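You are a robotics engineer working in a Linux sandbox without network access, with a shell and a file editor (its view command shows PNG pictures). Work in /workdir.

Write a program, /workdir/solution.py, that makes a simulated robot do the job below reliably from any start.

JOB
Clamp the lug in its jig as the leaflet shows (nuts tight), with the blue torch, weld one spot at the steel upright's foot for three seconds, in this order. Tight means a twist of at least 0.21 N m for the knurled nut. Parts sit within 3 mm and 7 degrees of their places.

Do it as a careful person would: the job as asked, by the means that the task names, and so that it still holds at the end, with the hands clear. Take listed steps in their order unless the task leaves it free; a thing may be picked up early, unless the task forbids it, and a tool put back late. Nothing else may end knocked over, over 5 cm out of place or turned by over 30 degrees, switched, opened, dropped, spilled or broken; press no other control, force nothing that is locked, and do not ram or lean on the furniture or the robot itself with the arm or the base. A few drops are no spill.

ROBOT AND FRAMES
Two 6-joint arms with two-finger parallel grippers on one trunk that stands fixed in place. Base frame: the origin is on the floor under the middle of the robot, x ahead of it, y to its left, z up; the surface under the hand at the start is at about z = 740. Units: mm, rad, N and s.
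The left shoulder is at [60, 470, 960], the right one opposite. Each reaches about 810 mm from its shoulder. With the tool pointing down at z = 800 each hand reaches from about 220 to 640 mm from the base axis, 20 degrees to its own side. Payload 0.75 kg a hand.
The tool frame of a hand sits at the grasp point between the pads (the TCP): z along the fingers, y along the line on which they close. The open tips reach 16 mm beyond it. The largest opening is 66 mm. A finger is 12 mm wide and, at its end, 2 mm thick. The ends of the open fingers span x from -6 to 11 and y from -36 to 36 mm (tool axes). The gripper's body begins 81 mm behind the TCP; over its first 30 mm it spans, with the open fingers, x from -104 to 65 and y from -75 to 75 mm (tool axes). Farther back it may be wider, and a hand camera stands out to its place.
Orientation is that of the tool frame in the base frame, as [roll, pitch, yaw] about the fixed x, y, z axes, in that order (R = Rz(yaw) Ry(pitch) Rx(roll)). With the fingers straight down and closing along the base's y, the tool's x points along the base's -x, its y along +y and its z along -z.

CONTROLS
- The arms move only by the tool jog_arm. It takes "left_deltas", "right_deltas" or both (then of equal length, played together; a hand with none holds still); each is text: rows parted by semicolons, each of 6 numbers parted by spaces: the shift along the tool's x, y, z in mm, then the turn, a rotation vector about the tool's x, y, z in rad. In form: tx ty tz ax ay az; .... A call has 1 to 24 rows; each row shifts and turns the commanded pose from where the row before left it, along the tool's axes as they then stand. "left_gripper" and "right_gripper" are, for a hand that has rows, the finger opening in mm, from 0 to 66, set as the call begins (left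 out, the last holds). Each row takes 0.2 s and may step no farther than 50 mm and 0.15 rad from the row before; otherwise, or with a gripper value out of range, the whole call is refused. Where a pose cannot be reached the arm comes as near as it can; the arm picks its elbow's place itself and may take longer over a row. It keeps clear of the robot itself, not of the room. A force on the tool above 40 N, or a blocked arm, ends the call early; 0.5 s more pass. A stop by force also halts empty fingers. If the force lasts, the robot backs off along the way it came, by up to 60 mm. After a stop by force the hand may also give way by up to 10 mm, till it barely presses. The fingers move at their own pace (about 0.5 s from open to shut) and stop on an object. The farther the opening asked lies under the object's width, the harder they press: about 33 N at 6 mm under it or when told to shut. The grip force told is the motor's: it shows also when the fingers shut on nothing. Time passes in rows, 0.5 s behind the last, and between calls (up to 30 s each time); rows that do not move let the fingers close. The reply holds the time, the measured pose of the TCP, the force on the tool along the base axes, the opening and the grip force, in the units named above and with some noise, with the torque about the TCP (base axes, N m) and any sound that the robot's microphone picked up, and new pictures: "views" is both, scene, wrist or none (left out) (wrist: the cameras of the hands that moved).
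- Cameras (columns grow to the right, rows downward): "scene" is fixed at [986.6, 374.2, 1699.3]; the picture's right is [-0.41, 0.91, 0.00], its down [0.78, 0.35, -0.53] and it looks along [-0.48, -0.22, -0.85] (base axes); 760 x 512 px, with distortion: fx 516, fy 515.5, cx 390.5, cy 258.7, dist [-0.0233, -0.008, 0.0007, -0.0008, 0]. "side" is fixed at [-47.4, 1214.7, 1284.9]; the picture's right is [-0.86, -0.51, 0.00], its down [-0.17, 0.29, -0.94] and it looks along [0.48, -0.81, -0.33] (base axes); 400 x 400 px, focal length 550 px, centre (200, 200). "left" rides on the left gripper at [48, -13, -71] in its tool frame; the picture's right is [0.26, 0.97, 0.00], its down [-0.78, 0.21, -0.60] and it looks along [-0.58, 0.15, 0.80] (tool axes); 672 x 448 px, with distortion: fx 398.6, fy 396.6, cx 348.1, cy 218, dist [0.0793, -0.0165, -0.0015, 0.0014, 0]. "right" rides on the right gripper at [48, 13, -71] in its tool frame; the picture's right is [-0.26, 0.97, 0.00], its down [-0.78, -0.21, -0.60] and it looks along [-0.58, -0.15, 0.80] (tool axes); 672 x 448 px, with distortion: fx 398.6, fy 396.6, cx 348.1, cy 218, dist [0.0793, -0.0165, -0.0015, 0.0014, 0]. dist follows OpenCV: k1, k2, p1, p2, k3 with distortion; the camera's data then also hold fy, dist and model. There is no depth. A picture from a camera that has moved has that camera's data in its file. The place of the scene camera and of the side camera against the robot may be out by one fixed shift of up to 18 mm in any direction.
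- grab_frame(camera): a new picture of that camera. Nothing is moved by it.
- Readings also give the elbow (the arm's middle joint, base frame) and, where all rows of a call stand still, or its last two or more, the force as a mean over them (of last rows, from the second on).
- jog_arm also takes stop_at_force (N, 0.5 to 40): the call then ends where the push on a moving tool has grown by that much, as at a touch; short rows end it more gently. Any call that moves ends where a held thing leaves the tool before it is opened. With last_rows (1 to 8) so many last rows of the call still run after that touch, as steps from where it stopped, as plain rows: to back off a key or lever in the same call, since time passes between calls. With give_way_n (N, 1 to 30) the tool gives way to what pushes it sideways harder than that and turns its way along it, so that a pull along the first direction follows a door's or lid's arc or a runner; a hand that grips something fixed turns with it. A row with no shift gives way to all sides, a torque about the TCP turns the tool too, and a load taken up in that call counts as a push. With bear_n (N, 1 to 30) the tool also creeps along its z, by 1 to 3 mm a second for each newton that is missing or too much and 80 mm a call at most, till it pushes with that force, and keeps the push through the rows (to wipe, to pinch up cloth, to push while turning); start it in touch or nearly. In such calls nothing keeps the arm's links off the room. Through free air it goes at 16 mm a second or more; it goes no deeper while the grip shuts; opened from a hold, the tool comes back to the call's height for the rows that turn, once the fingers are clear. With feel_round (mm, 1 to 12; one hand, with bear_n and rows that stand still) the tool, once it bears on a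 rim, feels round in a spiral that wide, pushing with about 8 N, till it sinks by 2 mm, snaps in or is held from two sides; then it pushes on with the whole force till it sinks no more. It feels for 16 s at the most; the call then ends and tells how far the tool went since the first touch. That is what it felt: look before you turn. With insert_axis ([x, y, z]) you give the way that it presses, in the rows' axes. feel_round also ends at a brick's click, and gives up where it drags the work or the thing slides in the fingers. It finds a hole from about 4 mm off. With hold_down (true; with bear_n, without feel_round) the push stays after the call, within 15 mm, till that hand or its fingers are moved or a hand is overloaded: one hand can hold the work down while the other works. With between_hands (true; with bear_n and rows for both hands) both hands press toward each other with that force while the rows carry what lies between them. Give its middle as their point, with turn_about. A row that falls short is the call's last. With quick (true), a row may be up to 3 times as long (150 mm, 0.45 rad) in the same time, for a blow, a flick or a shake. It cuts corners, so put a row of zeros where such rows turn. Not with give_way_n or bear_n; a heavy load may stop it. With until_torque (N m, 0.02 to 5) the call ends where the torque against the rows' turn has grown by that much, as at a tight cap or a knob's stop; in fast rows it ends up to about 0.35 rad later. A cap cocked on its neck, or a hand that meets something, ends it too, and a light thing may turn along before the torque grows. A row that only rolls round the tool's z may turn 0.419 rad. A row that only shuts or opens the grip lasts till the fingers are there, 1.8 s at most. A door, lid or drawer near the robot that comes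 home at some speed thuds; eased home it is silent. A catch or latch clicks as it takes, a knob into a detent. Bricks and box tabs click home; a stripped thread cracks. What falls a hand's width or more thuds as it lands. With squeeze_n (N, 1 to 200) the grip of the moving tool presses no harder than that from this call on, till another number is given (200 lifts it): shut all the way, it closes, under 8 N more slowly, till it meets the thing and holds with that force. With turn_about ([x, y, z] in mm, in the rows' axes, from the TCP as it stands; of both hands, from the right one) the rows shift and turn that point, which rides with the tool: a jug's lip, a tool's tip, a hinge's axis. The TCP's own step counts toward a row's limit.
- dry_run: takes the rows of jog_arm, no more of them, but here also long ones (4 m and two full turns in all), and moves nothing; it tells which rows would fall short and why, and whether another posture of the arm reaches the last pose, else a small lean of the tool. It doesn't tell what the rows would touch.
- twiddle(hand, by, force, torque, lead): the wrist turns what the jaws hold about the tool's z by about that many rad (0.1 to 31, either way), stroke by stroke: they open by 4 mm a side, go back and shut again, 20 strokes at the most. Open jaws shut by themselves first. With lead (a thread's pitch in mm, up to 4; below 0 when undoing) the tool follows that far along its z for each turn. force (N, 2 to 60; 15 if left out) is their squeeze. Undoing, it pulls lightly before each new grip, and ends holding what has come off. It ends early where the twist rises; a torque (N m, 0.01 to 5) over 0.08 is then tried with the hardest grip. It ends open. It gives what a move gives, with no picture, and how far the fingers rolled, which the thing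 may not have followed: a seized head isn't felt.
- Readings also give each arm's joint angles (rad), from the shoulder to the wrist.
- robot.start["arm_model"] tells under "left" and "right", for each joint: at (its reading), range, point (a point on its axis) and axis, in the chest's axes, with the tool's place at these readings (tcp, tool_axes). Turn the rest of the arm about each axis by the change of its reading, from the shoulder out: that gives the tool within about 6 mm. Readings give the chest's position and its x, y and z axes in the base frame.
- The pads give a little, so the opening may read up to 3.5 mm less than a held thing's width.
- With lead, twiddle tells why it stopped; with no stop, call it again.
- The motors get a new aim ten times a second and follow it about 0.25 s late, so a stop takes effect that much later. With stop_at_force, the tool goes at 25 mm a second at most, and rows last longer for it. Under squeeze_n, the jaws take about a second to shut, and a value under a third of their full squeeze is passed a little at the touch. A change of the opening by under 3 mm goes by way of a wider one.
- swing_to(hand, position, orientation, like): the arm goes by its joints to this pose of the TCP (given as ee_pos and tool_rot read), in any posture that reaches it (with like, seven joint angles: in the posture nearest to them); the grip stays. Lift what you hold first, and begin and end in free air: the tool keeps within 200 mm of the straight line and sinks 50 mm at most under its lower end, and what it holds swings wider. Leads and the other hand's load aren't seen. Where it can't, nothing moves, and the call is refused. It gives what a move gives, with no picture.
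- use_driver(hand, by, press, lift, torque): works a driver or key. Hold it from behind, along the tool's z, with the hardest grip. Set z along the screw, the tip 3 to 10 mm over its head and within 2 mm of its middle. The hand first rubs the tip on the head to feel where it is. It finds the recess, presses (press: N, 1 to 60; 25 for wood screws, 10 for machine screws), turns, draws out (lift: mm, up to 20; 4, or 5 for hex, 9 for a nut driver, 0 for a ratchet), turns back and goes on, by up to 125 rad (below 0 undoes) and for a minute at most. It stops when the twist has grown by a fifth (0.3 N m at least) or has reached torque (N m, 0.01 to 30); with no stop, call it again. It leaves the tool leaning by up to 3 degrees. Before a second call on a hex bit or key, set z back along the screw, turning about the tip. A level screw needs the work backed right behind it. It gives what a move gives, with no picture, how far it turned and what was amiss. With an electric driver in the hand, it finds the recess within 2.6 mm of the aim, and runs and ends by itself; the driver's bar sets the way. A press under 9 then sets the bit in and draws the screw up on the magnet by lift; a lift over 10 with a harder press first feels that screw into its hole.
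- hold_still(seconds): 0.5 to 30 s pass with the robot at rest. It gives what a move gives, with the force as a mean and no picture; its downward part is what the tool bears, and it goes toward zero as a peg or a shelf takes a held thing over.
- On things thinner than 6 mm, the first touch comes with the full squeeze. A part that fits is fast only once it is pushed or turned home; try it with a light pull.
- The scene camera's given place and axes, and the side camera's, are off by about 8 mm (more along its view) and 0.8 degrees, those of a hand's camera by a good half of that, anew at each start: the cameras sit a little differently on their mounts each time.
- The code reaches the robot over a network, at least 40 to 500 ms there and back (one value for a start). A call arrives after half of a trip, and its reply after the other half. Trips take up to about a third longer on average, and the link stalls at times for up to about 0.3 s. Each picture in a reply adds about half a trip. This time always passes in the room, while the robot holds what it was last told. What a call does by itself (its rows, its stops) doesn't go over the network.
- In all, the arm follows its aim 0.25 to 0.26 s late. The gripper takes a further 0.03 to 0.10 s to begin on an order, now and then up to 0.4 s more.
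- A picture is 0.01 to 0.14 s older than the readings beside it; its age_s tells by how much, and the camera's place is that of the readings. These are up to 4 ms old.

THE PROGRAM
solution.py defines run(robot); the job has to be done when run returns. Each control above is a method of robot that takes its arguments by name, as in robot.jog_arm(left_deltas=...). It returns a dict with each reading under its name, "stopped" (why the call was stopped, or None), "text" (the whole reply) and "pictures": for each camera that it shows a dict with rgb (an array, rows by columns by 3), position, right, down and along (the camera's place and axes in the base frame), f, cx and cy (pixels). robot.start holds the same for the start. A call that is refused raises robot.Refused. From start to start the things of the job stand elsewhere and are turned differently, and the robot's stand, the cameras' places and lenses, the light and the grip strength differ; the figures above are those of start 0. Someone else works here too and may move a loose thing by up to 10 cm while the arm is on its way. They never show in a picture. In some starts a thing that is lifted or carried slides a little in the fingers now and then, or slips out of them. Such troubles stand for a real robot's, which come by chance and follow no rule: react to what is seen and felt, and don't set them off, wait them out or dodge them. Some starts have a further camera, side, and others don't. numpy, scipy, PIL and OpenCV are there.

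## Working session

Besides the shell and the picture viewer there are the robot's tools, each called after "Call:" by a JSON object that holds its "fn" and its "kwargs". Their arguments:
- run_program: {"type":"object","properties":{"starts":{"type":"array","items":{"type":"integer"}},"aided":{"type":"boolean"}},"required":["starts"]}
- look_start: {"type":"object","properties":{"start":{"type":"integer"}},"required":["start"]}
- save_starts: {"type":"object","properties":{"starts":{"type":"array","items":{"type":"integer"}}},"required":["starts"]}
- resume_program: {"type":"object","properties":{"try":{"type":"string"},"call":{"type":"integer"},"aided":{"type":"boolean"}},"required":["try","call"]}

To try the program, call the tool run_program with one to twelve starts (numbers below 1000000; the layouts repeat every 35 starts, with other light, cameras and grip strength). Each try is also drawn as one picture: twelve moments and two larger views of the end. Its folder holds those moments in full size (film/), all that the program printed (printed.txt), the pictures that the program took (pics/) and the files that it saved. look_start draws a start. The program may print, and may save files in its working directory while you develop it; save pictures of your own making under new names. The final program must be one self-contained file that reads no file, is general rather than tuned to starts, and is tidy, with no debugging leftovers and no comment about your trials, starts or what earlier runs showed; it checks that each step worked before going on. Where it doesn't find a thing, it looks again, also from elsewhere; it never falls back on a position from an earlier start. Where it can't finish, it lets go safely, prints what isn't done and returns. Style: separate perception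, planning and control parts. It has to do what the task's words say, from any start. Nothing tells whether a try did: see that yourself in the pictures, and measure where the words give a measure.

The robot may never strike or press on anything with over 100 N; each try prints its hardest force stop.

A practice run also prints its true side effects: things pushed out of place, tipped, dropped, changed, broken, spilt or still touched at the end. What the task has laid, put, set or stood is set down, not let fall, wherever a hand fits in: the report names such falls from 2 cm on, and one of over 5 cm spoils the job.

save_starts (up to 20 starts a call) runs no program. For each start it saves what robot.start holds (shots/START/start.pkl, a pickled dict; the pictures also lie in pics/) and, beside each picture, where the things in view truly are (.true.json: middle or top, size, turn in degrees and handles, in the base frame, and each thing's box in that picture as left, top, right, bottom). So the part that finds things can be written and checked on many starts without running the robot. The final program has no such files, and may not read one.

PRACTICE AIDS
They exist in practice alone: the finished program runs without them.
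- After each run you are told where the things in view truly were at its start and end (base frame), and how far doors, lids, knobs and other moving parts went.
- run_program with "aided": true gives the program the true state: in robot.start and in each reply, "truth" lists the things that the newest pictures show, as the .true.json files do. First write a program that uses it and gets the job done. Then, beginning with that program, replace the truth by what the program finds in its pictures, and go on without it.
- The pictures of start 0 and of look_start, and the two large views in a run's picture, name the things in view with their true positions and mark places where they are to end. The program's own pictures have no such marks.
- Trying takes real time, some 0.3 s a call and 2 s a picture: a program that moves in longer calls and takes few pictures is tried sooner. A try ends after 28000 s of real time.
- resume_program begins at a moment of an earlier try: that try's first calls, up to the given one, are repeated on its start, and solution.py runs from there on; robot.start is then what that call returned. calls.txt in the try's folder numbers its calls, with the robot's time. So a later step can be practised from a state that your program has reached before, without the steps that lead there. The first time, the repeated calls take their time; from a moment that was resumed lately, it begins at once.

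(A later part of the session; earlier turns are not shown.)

```bash
cd /workdir; for s in 3 2 14 10 16 4; do echo "=== $s"; grep -E "MOVE|TROUBLE|STOP|WELD|HEARD|glow|trigger|held|ADRIFT|checkpoint step" runs/021_start$s/printed.txt | cut -c1-190; done
```

```text
=== 3
39 MOVE plate left final 4.0 pinch 0 head -82 lean 49 camz 0.8 -> head 0 lean 49 camz 0.8
== checkpoint step0 call 97 t=197
97 MOVE upright left [-112.69 111.09 7.4  0.  0.  92.58] 4.7 pinch 0 head 6 lean 10 camz -0.2 -> head 93 lean 10 camz -0.2
129 MOVE upright right final 2.4 pinch 0 head 93 lean 35 camz 0.6 -> head -0 lean 35 camz 0.6
== checkpoint step5 call 185 t=359
185 MOVE gusset left [ 2.14 253.05 7.4 0.  0. 138.19] 5.3 pinch 0 head 8 lean 27 camz 0.5 -> head -132 lean 28 camz 0.5
218 MOVE gusset left final 3.2 pinch 0 head 48 lean 49 camz 0.8 -> head -90 lean 49 camz 0.8
== checkpoint step6 call 272 t=513
272 MOVE gusset left [-132.98 116.92 7.4  0.  0. -45.88] 4.7 pinch 0 head 9 lean 20 camz 0.3 -> head 44 lean 20 camz 0.3
304 MOVE gusset left final 2.5 pinch 0 head -136 lean 45 camz 0.7 -> head -90 lean 45 camz 0.7
== checkpoint step7 call 364 t=667
== checkpoint step8 call 367 t=675
== checkpoint step9 call 367 t=675
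== checkpoint step10 call 367 t=675
== checkpoint step11 call 367 t=675
367 WELD -0.01 [ -82.72 -109.61 113.26 43.12 31.  19.11] [ 0.17 0.72 -0.67]
389 TROUBLE the torch does not show in the fingers
418 WELD 0.03 [ -84.22 -101.97 120.18 33.46 28.93 21.53] [ 0.19 0.63 -0.75]
442 TROUBLE a pose is out of the right arm's reach
458 TROUBLE the torch does not rest in its stand
471 WELD 0.15 [ -84.22 -101.97 120.18 33.46 28.93 21.53] [ 0.19 0.63 -0.75]
493 TROUBLE the torch does not show in the fingers
524 WELD 0.11 [ -96.51 -109.07 98.04 36.36 19.75 25.21] [ 0.29 0.69 -0.66]
547 TROUBLE the torch does not show in the fingers
554 TROUBLE the torch has slid too far in the fingers
561 TROUBLE the torch has slid too far in the fingers
594 WELD 0.21 [ -93.94 -116.09 90.79 46.09 22.11 23.64] [ 0.26 0.78 -0.57]
616 TROUBLE a pose is out of the right arm's reach
633 TROUBLE the torch does not show in the fingers
646 WELD 0.62 [ -32.82 -125.59 125.79 16.54 32.96 52.78] [-0.08 0.57 -0.82]
697 HEARD click
697 trigger 1.2999999999999545 34.2 click
698 held 3.199999999999818
700 glow 0.0 0.0
The trigger was held down at the corner, but no glowing bead was seen.
== checkpoint step12 call 730 t=1448
=== 2
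47 MOVE plate left final 5.8 pinch 1 head -81 lean 45 camz 0.7 -> head 0 lean 45 camz 0.7
== checkpoint step0 call 96 t=218
96 MOVE upright left [ -80.16 192.95 7.4 -0.  -0. -102.88] 4.6 pinch 0 head 8 lean 20 camz 0.3 -> head -103 lean 20 camz 0.3
129 MOVE upright right final 2.5 pinch 0 head 77 lean 35 camz 0.6 -> head -0 lean 35 camz 0.6
== checkpoint step5 call 184 t=387
184 MOVE gusset left [-110.71 247.78 7.4  0.  0. -22.55] 4.9 pinch 0 head 8 lean 28 camz 0.5 -> head 67 lean 28 camz 0.5
218 MOVE gusset left final 2.8 pinch 0 head -112 lean 49 camz 0.8 -> head -90 lean 49 camz 0.8
== checkpoint step6 call 272 t=542
272 MOVE gusset left [ 18.79 286.49 7.4 0.  0. 163.2 ] 4.6 pinch 0 head 9 lean 20 camz 0.3 -> head -107 lean 20 camz 0.3
306 MOVE gusset left final 2.4 pinch 0 head 74 lean 35 camz 0.6 -> head -90 lean 35 camz 0.6
== checkpoint step7 call 359 t=716
== checkpoint step8 call 362 t=723
== checkpoint step9 call 362 t=723
== checkpoint step10 call 362 t=723
== checkpoint step11 call 362 t=723
362 WELD 0.03 [ -84.22 -101.97 120.18 33.46 28.93 21.53] [ 0.19 0.63 -0.75]
396 TROUBLE a pose is out of the right arm's reach
409 TROUBLE the torch does not show in the fingers
423 WELD 0.31 [ -82.72 -109.61 113.26 43.12 31.  19.11] [ 0.17 0.72 -0.67]
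444 STOP right stopped in row 11 (right hand): the force on the tool passed its limit at 43 N (the readings are from after the stop); the commanded pose is now the measured one []
448 TROUBLE the right arm was held up
459 TROUBLE the torch does not show in the fingers
472 WELD 0.43 [ -63.99 -122.45 113.26 40.5 34.86 28.38] [ 0.04 0.74 -0.67]
510 HEARD click
510 trigger 1.3000000000000682 34.2 click
511 held 3.300000000000068
513 glow 0.0 0.0
The trigger was held down at the corner, but no glowing bead was seen.
== checkpoint step12 call 536 t=1135
=== 14
46 MOVE plate left final 3.0 pinch 0 head -109 lean 45 camz 0.7 -> head 0 lean 45 camz 0.7
== checkpoint step0 call 93 t=190
93 MOVE upright left final 3.1 pinch 0 head -20 lean 41 camz 0.7 -> head -0 lean 41 camz 0.7
== checkpoint step5 call 148 t=296
148 MOVE gusset left [-122.02 117.85 7.4  0.  0. -17.17] 7.6 pinch 0 head 162 lean 20 camz 0.3 -> head -107 lean 20 camz 0.3
177 MOVE gusset left final 5.5 pinch 0 head -107 lean 49 camz 0.8 -> head -90 lean 49 camz 0.8
== checkpoint step6 call 234 t=479
234 MOVE gusset left final 3.8 pinch 0 head 162 lean 20 camz 0.3 -> head -90 lean 20 camz 0.3
== checkpoint step7 call 283 t=565
== checkpoint step8 call 286 t=572
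== checkpoint step9 call 286 t=572
== checkpoint step10 call 286 t=572
== checkpoint step11 call 286 t=572
286 WELD -0.05 [ -63.99 -122.45 113.26 40.5 34.86 28.38] [ 0.04 0.74 -0.67]
341 HEARD click
341 trigger 1.7000000000000455 34.4 click
342 held 3.300000000000068
344 glow 83.0 241.0
== checkpoint step12 call 369 t=743
=== 10
41 MOVE plate left final 3.7 pinch 0 head -117 lean 45 camz 0.7 -> head 0 lean 45 camz 0.7
== checkpoint step0 call 89 t=198
89 MOVE upright left final 3.2 pinch 0 head -27 lean 49 camz 0.8 -> head -0 lean 49 camz 0.8
111 TROUBLE the upright slipped out of the fingers
147 MOVE upright left final 7.1 pinch 2 head -100 lean 40 camz -0.6 -> head -90 lean 62 camz 0.9
157 TROUBLE the fingers missed the upright
169 MOVE upright left final 7.1 pinch 1 head -107 lean 45 camz -0.7 -> head -90 lean 45 camz 0.7
187 TROUBLE the fingers missed the upright
210 MOVE upright left final 7.6 pinch 2 head -97 lean 45 camz 0.7 -> head -90 lean 45 camz -0.7
224 TROUBLE the fingers missed the upright
247 MOVE upright right [-132.86 -106.61 7.4 -0.  -0. -158.65] 11.1 pinch 2 head -74 lean 28 camz -0.5 -> head 111 lean 62 camz 0.9
259 TROUBLE the fingers missed the upright
284 MOVE upright right [ -32.53 -121.13 7.4  0.  0.  82.87] 10.8 pinch 2 head -67 lean 28 camz -0.5 -> head -7 lean 62 camz 0.9
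295 TROUBLE the fingers missed the upright
=== 16
32 MOVE plate left [-106. 148.92 0.  0.  0.  41.64] 4.7 pinch 0 head -83 lean 20 camz 0.3 -> head 42 lean 20 camz 0.3
45 HEARD thud
45 STOP left stopped in row 8 (left hand): the held thing left the tool; the commanded pose is now the measured one []
46 TROUBLE the plate slipped out of the fingers
67 MOVE plate left [-118.23 149.48 0.  0.  0.  89.62] 4.8 pinch 0 head 86 lean 10 camz 0.2 -> head -90 lean 10 camz 0.2
98 MOVE plate right final 2.9 pinch 0 head 89 lean 21 camz 0.4 -> head 0 lean 20 camz 0.3
== checkpoint step0 call 152 t=332
152 MOVE upright left [-77.72 140.26 7.4 0.  0. -72.95] 4.7 pinch 0 head 5 lean 20 camz 0.3 -> head -73 lean 20 camz 0.3
188 MOVE upright right final 2.5 pinch 0 head 107 lean 35 camz 0.6 -> head -0 lean 35 camz 0.6
== checkpoint step5 call 239 t=505
239 MOVE gusset left [ 7.92 266.32 7.4 0.  0. 145.41] 4.9 pinch 0 head 6 lean 20 camz 0.3 -> head -125 lean 20 camz 0.3
269 MOVE gusset left final 2.7 pinch 0 head 56 lean 49 camz 0.8 -> head -90 lean 49 camz 0.8
== checkpoint step6 call 322 t=665
322 MOVE gusset left [-56.29 240.58 7.4 0.  0. 170.81] 4.6 pinch 0 head 6 lean 20 camz 0.3 -> head -99 lean 20 camz 0.3
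354 MOVE gusset left final 2.4 pinch 0 head 81 lean 35 camz 0.6 -> head -90 lean 35 camz 0.6
== checkpoint step7 call 438 t=892
== checkpoint step8 call 441 t=898
== checkpoint step9 call 441 t=898
== checkpoint step10 call 441 t=898
== checkpoint step11 call 441 t=898
441 WELD 0.12 [ -84.22 -101.97 120.18 33.46 28.93 21.53] [ 0.19 0.63 -0.75]
491 HEARD click
491 trigger 1.3000000000000682 34.3 click
492 held 3.300000000000068
494 glow 0.0 0.0
The trigger was held down at the corner, but no glowing bead was seen.
== checkpoint step12 call 529 t=1112
=== 4
39 MOVE plate left final 4.0 pinch 0 head -78 lean 49 camz 0.8 -> head 0 lean 49 camz 0.8
== checkpoint step0 call 88 t=207
88 MOVE upright left final 4.4 pinch 0 head 12 lean 41 camz 0.7 -> head -0 lean 41 camz 0.7
== checkpoint step5 call 128 t=285
128 MOVE gusset left [-125.9 250.23 7.4  0.  0. 145.2 ] 5.3 pinch 0 head 12 lean 20 camz 0.3 -> head -125 lean 20 camz 0.3
158 MOVE gusset left final 3.1 pinch 0 head 55 lean 49 camz 0.8 -> head -90 lean 49 camz 0.8
== checkpoint step6 call 207 t=447
207 MOVE gusset left final 3.4 pinch 0 head -168 lean 28 camz -0.5 -> head -90 lean 28 camz -0.5
== checkpoint step7 call 262 t=549
== checkpoint step8 call 264 t=552
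== checkpoint step9 call 264 t=552
== checkpoint step10 call 264 t=552
== checkpoint step11 call 264 t=552
264 WELD -0.01 [ -82.72 -109.61 113.26 43.12 31.  19.11] [ 0.17 0.72 -0.67]
288 TROUBLE a pose is out of the right arm's reach
324 STOP right stopped in row 5 (right hand): the force on the tool passed its limit at 40 N (the readings are from after the stop); the commanded pose is now the measured one []
329 STOP right stopped in row 13 (right hand): the force on the tool passed its limit at 40 N (the readings are from after the stop); the commanded pose is now the measured one []
336 STOP right stopped in row 5 (right hand): the force on the tool passed its limit at 40 N (the readings are from after the stop); the commanded pose is now the measured one []
339 STOP right stopped in row 13 (right hand): the force on the tool passed its limit at 40 N (the readings are from after the stop); the commanded pose is now the measured one []
342 STOP right stopped in row 13 (right hand): the force on the tool passed its limit at 40 N (the readings are from after the stop); the commanded pose is now the measured one []
345 STOP right stopped in row 9 (right hand): the force on the tool passed its limit at 40 N (the readings are from after the stop); the commanded pose is now the measured one []
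354 TROUBLE the torch does not show in the fingers
384 WELD 0.13 [ -84.22 -101.97 120.18 33.46 28.93 21.53] [ 0.19 0.63 -0.75]
428 HEARD click
428 trigger 2.0 34.3 click
429 held 3.199999999999932
431 glow 0.0 0.0
The trigger was held down at the corner, but no glowing bead was seen.
== checkpoint step12 call 456 t=1059
```

```bash
cd /workdir; cat src/f_bench.py
```

```text
# ======================================================================================
# Perception: the things on the table
# ======================================================================================

WORK_AREA = np.array([[-280.0, -630.0], [290.0, 620.0]])
TALLEST = 125.0  # no thing in the work area reaches this high
SEEN, SURE = 0.45, 0.58  # the share of its edges that a thing has to show where it is expected, and elsewhere


class Thing(Body):
    """A thing whose frame rides on a second one: the fingertips, or a level frame that a set of things shares."""

    def __init__(self, kind, base, local=np.eye(4)):
        super().__init__(kind.shape, Frame(local, None, base))
        self.kind = kind

    @property
    def place(self):
        return self.frame.world

    @property
    def middle(self):
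        return apply(self.place, self.shape.middle)

    def rest_at(self, place):
        base = pose(apply(place, self.shape.middle))
        self.frame = Frame(inv(base) @ place, None, Frame(base))

    def sits_on(self, seat):
        """Whether it is in its place on the jig; a nut may still be at the top of its stud."""
        limits = spread([2, 2, 7.5], [5, 5, 8]) if self.kind is NUT else spread(2, 5)
        return any(np.all(abs(to_step(inv(seat) @ self.place @ twin)) < limits) for twin in self.kind.twins)


def new_set(kind):
    base = Frame(np.eye(4))
    return [Thing(member, base, local) for member, local in SETS[kind]]


def scatter(points, attitudes, blur, count):
    """Random poses: near one of the points, in one of the attitudes, and turned any way about the vertical."""
    places = CHANCE.choice(points, count) + CHANCE.normal(0, 1, (count, 3)) * blur
    return pose(places) @ rz(CHANCE.uniform(0, 360, count)) @ CHANCE.choice(np.array(attitudes), count)


def shown(fit, body=None, view=None, points=15, least=SEEN):
    share, count = fit.support(body, view)
    return share > least and count > points


def evidence(fit):
    share, count = fit.support()
    return (share - 0.4) * count ** 0.5


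class Bench:
    """What is known of the jig and of the things around it."""

    def __init__(self):
        self.jig = Thing(JIG, Frame(np.eye(4)))
        self.things = [self.jig]
        self.fixed = [self.jig]
        self.surveyed = False

    def loose(self, kind):
        return [t for t in self.things if t.kind is kind and t not in self.fixed]

    def fix(self, thing, seat):
        thing.rest_at(shift(*(thing.place - seat)[:2, 3].clip(-0.3, 0.3)) @ seat)
        self.fixed.append(thing)

    def besides(self, *things):
        return [t for t in self.things if t not in things]

    def set_of(self, thing):
        return [t for t in self.things if t.frame.parent is thing.frame.parent]

    def skyline(self, points, held):
        """How high the things near each point may reach."""
        heights = np.full(points.shape[:-1], 0.0 if self.surveyed else TALLEST)
        for thing in self.besides(held):
            near = np.linalg.norm(points[..., :2] - thing.place[:2, 3], axis=-1) < 1.3 * thing.shape.size + 30
            heights[near] = heights[near].clip(apply(thing.place, thing.shape.corners)[:, 2].max())
        return heights

    def _with_hiders(self, things):
        return things + [Body(t.shape, t.frame, 0) for t in self.besides(*things)
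                         if any(apart(t.place, other.place)[0] < t.shape.size + 110 for other in things)]

    def find_jig(self, view):
        """Where the tool that took a view is in the jig's frame, if the view shows the jig."""
        ahead = pose(view.at_height([view.centre * [1, 0.6]], 0)[0])
        place = hunt([view], JIG.shape, ahead @ from_step(step_grid([170, 170, 0, 0, 0, 18], [10, 10, 1, 1, 1, 4.5])))[0]
        view.frame = Frame(inv(place) @ view.frame.world, spread([40, 40, 15], 5))
        search([view], [self.jig], view.frame, step_grid([6, 6, 18, 0, 0, 3], [2, 2, 3, 1, 1, 1]), 6)
        fit = Fit([view], [self.jig], (16, 12, 8, 6, 4, 3))
        show(fit, "find_jig"); note("find_jig", "%.2f %d" % fit.support())  #DBG
        return view.frame.world if shown(fit, points=120, least=SURE) else None

    def _clues(self, view, kind, height):
        """Places on the table worth a closer look: patches of a kind's colour or, for bare steel, edges."""
        mask = view.tinted(kind.tint) if kind.tint else view.edge_maps(2).max(0) > 0.35
        mask = (mask & (view.sight == View.FAR)).astype(np.uint8)
        for known in self.things:
            corners = apply(known.place, known.shape.corners + 3 * unit(known.shape.corners - known.shape.middle))
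            if known.kind is kind and view.depths(corners).min() > 20:
                cv2.fillConvexPoly(mask, cv2.convexHull(view.project(corners).astype(np.int32)), 0)
        if not mask.any():
            return np.zeros((0, 3))
        if kind.tint:
            _, _, stats, centres = cv2.connectedComponentsWithStats(mask)
            points = view.at_height(centres[1:], height)
            extents = np.sqrt(stats[1:, cv2.CC_STAT_AREA]) * view.depths(points) / view.focal[0] / kind.shape.radius
            points = points[(extents > 0.3) & (extents < 2.5)]
        else:
            points = view.at_height(np.argwhere(mask)[:, ::-1], height)
        near = np.linalg.norm(points - view.camera[:3, 3], axis=1) < 340 + 3 * kind.shape.radius
        return points[near & np.all(points[:, :2] == points[:, :2].clip(*WORK_AREA), 1)] * [1, 1, 0]

    def _choose(self, views, members, places, level):
        """Put a set of things where its first one, at one of the places, fits the views best. Gives that fit."""
        first, base, options = members[0], members[0].frame.parent, []
        rivals = [t for t in self.besides(first) if t.kind is first.kind]
        for place in [*places, None]:
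            place = max(options, key=lambda option: option[0])[1] if place is None else place
            if len(members) == 1:
                first.rest_at(place)
                base = first.frame.parent
            base.local = base.expected = place @ inv(first.frame.local)
            base.sigma = spread([20, 20, 3], [0.5, 0.5, 20]) if level else spread(20, 20)
            for view in views[:-1]:
                view.frame = Frame(view.frame.expected, spread(1.5, 0.3))
            fit = Fit(views, self._with_hiders(members), (8, 5, 3))
            options.append((evidence(fit) - 100 * any(np.linalg.norm(t.middle - first.middle) < 12 for t in rivals), place))
            base.sigma, base.expected = None, base.local
        show(fit, first.kind.name); note("choose", first.kind.name, six(first.place), ["%.2f %d" % fit.support(None, v) for v in views], np.array([o[0] for o in options[:-1]]).round(1), versus(first))  #DBG
        return fit

    def spot(self, view, members, fallen):
        """Look for a set of things, or for one that may lie any way up. Tells whether it was found."""
        kind = members[0].kind
        attitudes = [kind.shape.resting(rest) for rest in kind.rests] if fallen else [SETS[kind][0][1]]
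        clues = self._clues(view, kind, apply(attitudes[0], kind.shape.middle)[2] + 5)
        if not len(clues):
            return False
        blur = [min(25, 0.3 * kind.shape.radius)] * 2 + [6 * fallen]
        guesses = scatter(clues + [0, 0, 6 * fallen], attitudes, blur, 12000 if kind.tint else 50000)
        fit = self._choose([view], members, hunt([view], kind.shape, guesses, not fallen), not fallen)
        points = apply(members[0].place, kind.shape.edges[:, :3])
        in_sight = view.shows(view.project(points), view.depths(points)).mean()
        return in_sight > 0.55 and shown(fit, members[0]) and shown(fit, least=SURE)

    def examine(self, views, thing):
        """Measure, from several sides, how a thing lies that may be in any attitude. Tells whether it is there."""
        shape = thing.shape
        attitudes = from_step(CHANCE.normal(0, 0.2, (200, 6)))[:, None] @ np.array(thing.kind.rests)
        guesses = scatter([thing.middle], attitudes.reshape(-1, 4, 4) @ pose(-shape.middle), [4, 4, 7], 15000)
        fit = self._choose(views, [thing], [thing.place, *hunt(views, shape, guesses, False)], False)
        return shown(fit, least=SURE) and all(shown(fit, view=view, points=0) for view in views[-2:])

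    def refit_hold(self, views, arm):
        """Find a thing that has slid or turned far in the fingers."""
        steps = step_grid([16, 0, 16, 0, 100, 0], [2, 1, 2, 1, 5, 1])
        guesses = views[arm].frame.world @ pose(PAD) @ from_step(steps) @ pose(-PAD) @ arm.hold
        views = {other: view for other, view in views.items() if other is not arm} | {arm: views[arm]}
        places = hunt(views.values(), arm.held.shape, guesses, False)
        if shown(self._choose(list(views.values()), [arm.held], [arm.held.place, *places], False)):
            arm.hold = inv(views[arm].frame.world) @ arm.held.place

    def locate(self, view, thing, span, least=SEEN):
        """Measure a resting thing anew, as the arm that took the view finds it. Tells whether it is there."""
        members, base = self.set_of(thing), thing.frame.parent
        bodies, before = self._with_hiders(members), (thing.frame, base.local, thing.frame.local)
        is_round = thing.kind is NUT and abs(thing.place[2, 2]) > 0.95
        twist = 0 if is_round else span * 35 / max(t.shape.radius for t in members)
        base.sigma = spread([20, 20, 2.5], [0.5, 0.5, 0.05 + 3 * twist])
        steps = step_grid([span, span, 3, 0, 0, twist], [span / 8, span / 8, 3, 1, 1, twist / 4 + 0.01])
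        search([view], bodies, base, steps, 5)
        if len(members) > 1 and thing.kind is not BOARD:
            thing.frame.sigma = spread([2, 1, 0.3], 0.7)
        fit = Fit([view], bodies, (8, 6, 4, 3))
        base.sigma = thing.frame.sigma = None
        show(fit, thing.kind.name); note("locate", thing.kind.name, six(thing.place), "moved", deg(mismatch(before[1] @ before[2], thing.place)), "%.2f %d" % fit.support(thing), "%.2f %d" % fit.support(), versus(thing))  #DBG
        if thing.kind in (CLAMP, PLATE) and len(members) == 1:  # only their holes tell their ends apart
            fit = self._choose([view], members, [thing.place, thing.place @ rz(180)], True)
        if shown(fit, thing) and shown(fit, least=least):
            return True
        thing.frame, base.local, thing.frame.local = before
        return False

    def confirm(self, views, thing, seat):
        """Measure a thing that should rest on a seat. Tells whether it does."""
        fit = self.watch(views, self.fixed, thing)
        note("SET", thing.kind.name, thing.sits_on(seat), "%.2f %d" % fit.support(thing), deg(mismatch(seat, thing.place)))  #DBG
        return shown(fit, thing) and thing.sits_on(seat)

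    @staticmethod
    def glow(view):
        """How bright the reddest spot at the corner is."""
        u, v = view.project(CORNER[None])[0]
        rows, columns = np.ogrid[:view.sight.shape[0], :view.sight.shape[1]]
        near = np.hypot(columns - u, rows - v) < 14 * view.focal[0] / view.depths(CORNER)
        red, _, blue = np.moveaxis(cv2.GaussianBlur(view.rgb, (0, 0), 1).astype(float), -1, 0)
        return (near * (red > 1.15 * blue) * red).max()

    def watch(self, views, anchors, unsure=None, learn=True):
        """Place the arms' cameras by things at rest, and with them what the hands hold and one thing that may have moved.

        `views` maps arms to their views. With `learn`, sightings of the jig go into the arms' calibration.
        """
        held = [arm.held for arm in views if arm.held]
        for arm, view in views.items():
            if arm.held:
                arm.held.frame = Frame(pose(-PAD) @ arm.hold, None, Frame(pose(PAD), None, view.frame))
        bodies = self._with_hiders(anchors + held + [unsure] * (unsure is not None))
        for arm, view in views.items():
            mm, degrees = arm.calibration.doubt(arm.q)
            view.frame.sigma = spread(1.5 * mm + 0.7, 1.5 * degrees + 0.15)
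            if mm > 2.5 or degrees > 0.7:
                spans = np.repeat([min(12, 3 * mm), min(10, 3 * degrees)], 3)
                search([view], bodies, view.frame, step_grid(spans, np.maximum(spans / [1, 1, 1, 6, 6, 3], 1)), 12, anchors)
            search([view], bodies, view.frame, step_grid([3, 3, 4, 1.5, 1.5, 2], [1.5, 1.5, 2, 0.75, 0.75, 1]), 4, anchors)
        slips = [(thing.frame.parent, spread([3, 0.4, 3], [1, 8, 1]), step_grid([6, 0, 6, 0, 14, 0], [1, 1, 1, 1, 2, 1]))
                 for thing in held]
        if unsure:
            slips.append((unsure.frame, spread([2, 2, 6], [2, 2, 0.1 if unsure.kind is NUT else 4]),
                          step_grid([3, 3, 10, 0, 0, 0], [1] * 6)))
        for frame, sigma, steps in slips:
            frame.sigma = sigma
            search(views.values(), bodies, frame, steps, 4, held + [unsure] * (unsure is not None))
        fit = Fit(list(views.values()), bodies, (8, 6, 4, 3))
        for arm, view in views.items():
            tool = view.frame.world
            if learn and shown(fit, self.jig, view, 60) and shown(fit, None, view):
                axes = np.kron(np.eye(2), tool[:3, :3])
                arm.calibration.add(arm.q, tool, axes @ view.frame.covariance @ axes.T)
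            if arm.held:
                arm.hold = inv(tool) @ arm.held.place
            note("watch", arm.hand, "moved", deg(mismatch(view.frame.expected, tool)), ["%.2f %d" % fit.support(t, view) for t in [anchors[0], None] + held + [unsure] * (unsure is not None)], "F", arm.force)  #DBG
        for t in held + [unsure] * (unsure is not None): note("   ", t.kind.name, six(t.place), "slip", six(inv(t.frame.parent.expected) @ t.frame.parent.local), versus(t))  #DBG
        show(fit, "watch")  #DBG
        for frame in [view.frame for view in views.values()] + [slip[0] for slip in slips]:
            frame.sigma = None
        return fit
```

```bash
cd /workdir; W=190 ./pr 021:3 367 460
```

```text
367 watch left moved [0.21 -0.17 0.2 -0.16 -0.01 0.11] [0.74 275, 0.75 617, 0.75 153] F [-0.2 -0.2 2.]
367 upright [-0.06 -6.97 27.48 -0.1 0. 0.17] slip [0. 0. 0. 0. 0. 0.] TRUE [0. -7. 56.] 0.0 0
367 SET upright True 0.75 153 [0.24 -1. -0.52 -0.1 0. 0.17]
367 watch left moved [0.21 -0.18 0.21 -0.15 -0.01 0.11] [0.74 275, 0.77 557, 0.83 93] F [-0.2 -0.2 2.]
367 gusset [-25.12 11.88 27.92 -0.44 -0.09 -0.28] slip [0. 0. 0. 0. 0. 0.] TRUE [-25. 12. 42.] 0.0 0
367 SET gusset True 0.83 93 [0.08 -0.19 -0.08 -0.44 -0.09 -0.28]
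367 watch left moved [0.22 -0.17 0.21 -0.15 -0.01 0.11] [0.74 275, 0.77 541, 0.84 77] F [-0.2 -0.2 2.]
367 gusset [25.53 12.24 27.87 0.26 -0.79 0.73] slip [0. 0. 0. 0. 0. 0.] TRUE [25. 12. 42.] 0.0 0
367 SET gusset True 0.84 77 [0.23 0.18 -0.13 0.26 -0.79 0.73]
== checkpoint step8 call 367 t=675
== checkpoint step9 call 367 t=675
== checkpoint step10 call 367 t=675
== checkpoint step11 call 367 t=675
367 WELD -0.01 [-82.72 -109.61 113.26 43.12 31. 19.11] [0.17 0.72 -0.67]
371 locate torch [20.66 -279.96 76.11 -0.07 -0.09 89.81] moved [0.58 0.88 1.09 -0.01 -0.71 -0.08] 0.83 190 0.79 291 TRUE [20. -281. 56.] -90.0 0
373 locate torch [20.99 -279.62 76.37 -0.33 -0.28 89.95] moved [0.32 0.34 0.26 -0.04 -0.29 0.15] 0.83 220 0.79 305 TRUE [20. -281. 56.] -90.0 0
379 gripped 31.8 [-0.02 0.16 -0.24 0.06 -0.06 -0.03]
386 watch right moved [-1.82 -0.19 0.04 0.04 0.05 -0.1] [0.42 47, 0.17 393, 0.11 308] F [1.7 -0.7 -2.1]
386 watch left moved [0.03 -0.23 -0.47 -0.13 -0.01 -0.13] [0.80 296, 0.70 780, 0.11 121] F [-0.3 -1.2 2.2]
386 torch [-83.6 -141.56 145.69 44.09 23.05 16.74] slip [2.07 0.28 -4.54 0.41 -8.05 -0.41] TRUE [-132. -119. 121.] -103.0 80
386 choose torch [-107.61 -118.16 117. 36.19 73.86 34.14] [0.51 148, 0.11 51] [-5.5 0.1 -4.6 -2.6 -3.1 -2.5 -4. -4.4 -3.8 -3.9 -4.7] TRUE [-132. -119. 121.] -103.0 80
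386 watch right moved [0.06 1.42 -0.74 -0.02 0.03 0.21] [0.51 5, 0.25 307, 0.23 290] F [1.7 -0.7 -2.1]
386 watch left moved [-0.04 -0.25 -0.38 -0.12 -0.01 -0.14] [0.80 296, 0.75 732, 0.26 73] F [-0.3 -1.2 2.2]
386 torch [-75.97 -150.6 156.91 45.09 10.82 12.25] slip [-2.01 0.35 -7.64 0.21 -12.91 -0.45] TRUE [-132. -119. 121.] -103.0 80
389 TROUBLE the torch does not show in the fingers
== checkpoint trouble call 389 t=729
396 watch right moved [0.33 -0.45 -0.25 -0.01 -0.04 0.03] [0.97 36, 0.36 342, 0.29 306] F [0.9 -0.2 -0.3]
396 torch [22.6 -279.15 103.01 -9.23 10.31 89.19] slip [-1.67 -0.32 8.24 -0.98 12.51 0.46] TRUE [22. -290. 76.] -91.0 19
396 choose torch [23.32 -279.11 92.87 -16.88 15.75 87.38] [0.62 247] [0.5 3.5 -3.4 -0.6 -1.9] TRUE [22. -290. 76.] -91.0 19
396 watch right moved [0.3 -0.17 -0.67 -0. -0.02 -0.01] [0.93 31, 0.72 282, 0.69 250] F [0.9 -0.2 -0.3]
396 torch [23.15 -280.63 93.37 -16.19 15.43 87.67] slip [1.97 -0.1 -0.17 -0.23 -0.65 -0.26] TRUE [22. -290. 76.] -91.0 19
398 watch right moved [0.42 0.72 -0.18 -0.16 -0.09 0.18] [0.89 51, 0.74 304, 0.71 253] F [0.1 0.4 -1.]
398 torch [20.47 -284.03 89.82 -0.71 0.25 90.05] slip [2.41 0.04 -0.69 0.11 0.06 0.13] TRUE [19. -285. 70.] -89.0 1
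400 watch right moved [0.62 0.74 -0.31 -0.14 0.08 0.11] [0.93 50, 0.82 322, 0.80 272] F [-3.8 -0.6 -1.4]
400 torch [22.91 -281.01 84.63 1.32 -1.37 90.94] slip [-0.82 -0.43 1.22 -0.55 -1.75 -0.75] TRUE [22. -283. 64.] -89.0 2
400 SINK [1.77 -0.38 8.38 1.73 0.09 0.92] pressed 0.0 0 q1 0.739
402 watch right moved [0.41 0.61 -0.22 -0.13 0. 0.06] [0.82 81, 0.79 353, 0.79 271] F [-0.1 -1. 1.6]
402 torch [20.23 -280.17 79.51 1.39 -1.05 90.95] slip [-0.02 -0.05 0.01 0.19 0.09 0.] TRUE [19. -282. 59.] -89.0 2
402 SINK [-0.9 0.46 3.26 1.57 0.34 0.92] pressed 0.0 0 q1 0.747
404 watch right moved [0.28 0.91 0.03 -0.11 -0. 0.09] [0.81 82, 0.80 350, 0.80 267] F [-1.3 -0.3 2.4]
404 torch [20.96 -279.68 77.98 0.52 -0.59 90.7] slip [-0.04 -0.01 0.03 0.11 0.93 0.13] TRUE [20. -282. 58.] -89.0 1
404 SINK [-0.17 0.95 1.73 0.73 0.08 0.66] pressed 0.0 0 q1 0.749
406 watch right moved [0.43 0.94 0.12 -0.13 0.13 0.03] [0.83 80, 0.80 331, 0.78 250] F [-3.7 -1.4 7.9]
406 torch [21.47 -279.36 76.59 -0.02 -0.07 90.54] slip [0.09 0.02 -0.04 0.07 0.7 0.] TRUE [20. -282. 56.] -89.0 1
406 SINK [0.33 1.28 0.35 0.06 0.07 0.5] pressed 1.8 0 q1 0.750
411 locate torch [20.78 -282.22 76.66 -0.39 -0.26 90.46] moved [-0.36 -1.59 0.41 -0.06 -0.29 0.42] 0.82 218 0.82 218 TRUE [20. -282. 56.] -90.0 0
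418 choose torch [20.54 -281.63 75.78 0.22 -0.29 90.35] [0.74 310, 0.78 225, 0.70 320] [9.7 9.6 0.7 -0.7 -3. -4.3 -5.7 -4.1 -3.5 -5. -4.6] TRUE [20. -282. 56.] -90.0 0
== checkpoint recovered call 418 t=788
418 WELD 0.03 [-84.22 -101.97 120.18 33.46 28.93 21.53] [0.19 0.63 -0.75]
420 locate torch [20.79 -281.68 76.54 0.02 -0.29 90.27] moved [0.25 -0.04 0.76 -0.12 -0.13 -0.09] 0.85 193 0.85 193 TRUE [20. -282. 56.] -90.0 0
422 locate torch [20.7 -282.09 76.88 0.06 -0.49 90.46] moved [-0.09 -0.41 0.34 0.15 -0.09 0.19] 0.83 220 0.83 220 TRUE [20. -282. 56.] -90.0 0
429 gripped 31.8 [-0.17 0.38 -0.74 0.07 -0.11 0.24]
436 watch right moved [-1.55 -0.46 0.88 -0.03 0.14 -0.] [0.84 81, 0.41 467, 0.21 314] F [1.4 -4. 0.7]
436 watch left moved [-0.68 1. 0.81 -0.34 0.13 -0.4] [0.78 294, 0.69 793, 0.20 121] F [0.5 0.3 2.]
436 torch [-76.55 -134.48 154.9 36.78 15.5 17.27] slip [-5.21 -0.66 -1.52 -0.88 -14.27 -0.22] TRUE [-120. -115. 124.] -120.0 66
436 choose torch [-101.43 -116.93 129.45 32.11 59.22 31.74] [0.69 123, 0.33 104] [-2.5 1.9 -3.8 -1.7 -3.3 -3.1 -1.7 -3.8 -2.8 -2.4 -5.2] TRUE [-120. -115. 124.] -120.0 66
436 watch right moved [-1.28 -0.63 1.25 -0.06 0.21 0.08] [0.81 195, 0.69 463, 0.33 105] F [1.4 -4. 0.7]
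436 watch left moved [-0.23 0.45 -0.61 -0.37 -0.04 -0.22] [0.81 289, 0.78 793, 0.70 126] F [0.5 0.3 2.]
436 torch [-101.27 -117.14 129.68 32.11 59.38 31.69] slip [-0. -0.04 0.04 -0.03 0.03 0.09] TRUE [-120. -115. 124.] -120.0 66
436 nozzle [-92.77 -10.73 -3.68]
439 watch right moved [-0.57 -1.38 1.08 0.02 0.19 0.12] [0.86 23, 0.34 81, 0.12 57] F [2.2 -3.9 1.4]
439 watch left moved [-0.88 0.41 0.07 -0.16 -0.08 -0.14] [0.83 279, 0.71 789, 0.34 141] F [0.5 0.3 2.]
439 torch [-97.62 -109.36 126.14 31.23 44.36 25.48] slip [4.15 -0.31 -1.5 0.66 14.82 -0.28] TRUE [-118. -101. 116.] -131.0 58
439 choose torch [-96.46 -106.61 123.84 30.7 51.68 28.9] [0.58 138, 0.19 191] [-1.5 -0.8 -3.5 -1.4 -1.7 -3.3 -3.4 -4.1 -4.4] TRUE [-118. -101. 116.] -131.0 58
439 watch right moved [-0.9 -0.23 -0.09 0.05 0.06 0.14] [0.81 101, 0.60 192, 0.26 62] F [2.2 -3.9 1.4]
439 watch left moved [-0.83 0.37 0.09 -0.16 -0.07 -0.13] [0.82 293, 0.75 811, 0.52 145] F [0.5 0.3 2.]
439 torch [-99.9 -107.35 122.84 29.99 48.73 26.45] slip [-0.57 0.07 0.02 0.45 4.61 -0.11] TRUE [-118. -101. 116.] -131.0 58
439 nozzle [-62.6 -8.5 -10.98]
442 TROUBLE a pose is out of the right arms reach
== checkpoint trouble call 442 t=849
449 watch right moved [0.63 0.94 -0.13 0.03 -0.14 0.05] [0.64 32, 0.52 97, 0.47 64] F [-5.6 0.9 -1.6]
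449 torch [23.21 -276.37 115.75 -1.89 0.85 89.97] slip [2.02 0.06 4.13 0.32 1.85 -0.49] TRUE [19. -282. 101.] -86.0 1
449 choose torch [22.99 -276.23 115.69 -2. 0.78 90.05] [0.49 64] [0.7 -2. -1. -4. -1.2 -2.9 -1.9 -1.] TRUE [19. -282. 101.] -86.0 1
449 watch right moved [0.63 0.95 -0.13 0.03 -0.14 0.05] [0.64 32, 0.51 101, 0.45 68] F [-5.6 0.9 -1.6]
449 torch [23.28 -276.35 112.08 -3.49 2.21 89.89] slip [1.9 -0.07 0.83 0.1 1.86 -0.07] TRUE [19. -282. 101.] -86.0 1
451 watch right moved [0.25 0.82 0.7 0.36 0.15 0.19] [0.49 158, 0.47 217, 0.42 59] F [-5.5 0.5 -0.6]
451 torch [21.15 -280.47 88.44 -0.05 0.37 90.18] slip [0.46 -0. 0.15 -0.09 0.44 0.3] TRUE [17. -285. 76.] -86.0 3
451 choose torch [21.07 -280.55 88.05 0.06 0.77 90.23] [0.44 59] [0.3 -0.2 -1. -3.5 -1.8 -1.3 -4.6 -2.6] TRUE [17. -285. 76.] -86.0 3
451 watch right moved [0.12 0.79 0.78 0.39 0.03 0.34] [0.47 120, 0.48 183, 0.50 63] F [-5.5 0.5 -0.6]
451 torch [20.86 -283.4 86.68 -0.32 1.56 90.23] slip [2. 0.02 -2.28 -0.19 0.99 0.67] TRUE [17. -285. 76.] -86.0 3
453 watch right moved [0.62 1.47 -0.03 -0.27 0.56 0.35] [0.43 162, 0.43 224, 0.46 61] F [-3.5 1.5 -0.9]
453 torch [22.25 -280.87 81.82 -0.87 0.46 90.3] slip [0.47 0. 0.15 0. 0.45 -0.01] TRUE [18. -283. 74.] -86.0 4
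453 choose torch [20.98 -280.86 77.18 -2.64 2.42 90.94] [0.45 61] [0.4 -0.7 -0.5 -1.2 -1.3 -4.5 -4.] TRUE [18. -283. 74.] -86.0 4
453 watch right moved [0.64 1.32 0.06 -0.15 0.55 0.22] [0.41 166, 0.41 229, 0.43 63] F [-3.5 1.5 -0.9]
453 torch [21.38 -279.51 75.65 -3.34 2.92 90.62] slip [0.43 0. 1.88 0.18 0.89 -0.1] TRUE [18. -283. 74.] -86.0 4
453 SINK [0.24 1.12 -0.59 -3.95 -0.14 0.62] pressed 0.0 0 q1 0.982
458 locate torch [19.19 -280.29 76.1 -0.06 -0.02 89.8] moved [-1.94 0.34 -0.14 0. 0.07 -0.23] 0.81 5 0.81 5 TRUE [21. -285. 56.] -90.0 0
458 TROUBLE the torch does not rest in its stand
== checkpoint trouble call 458 t=885
```

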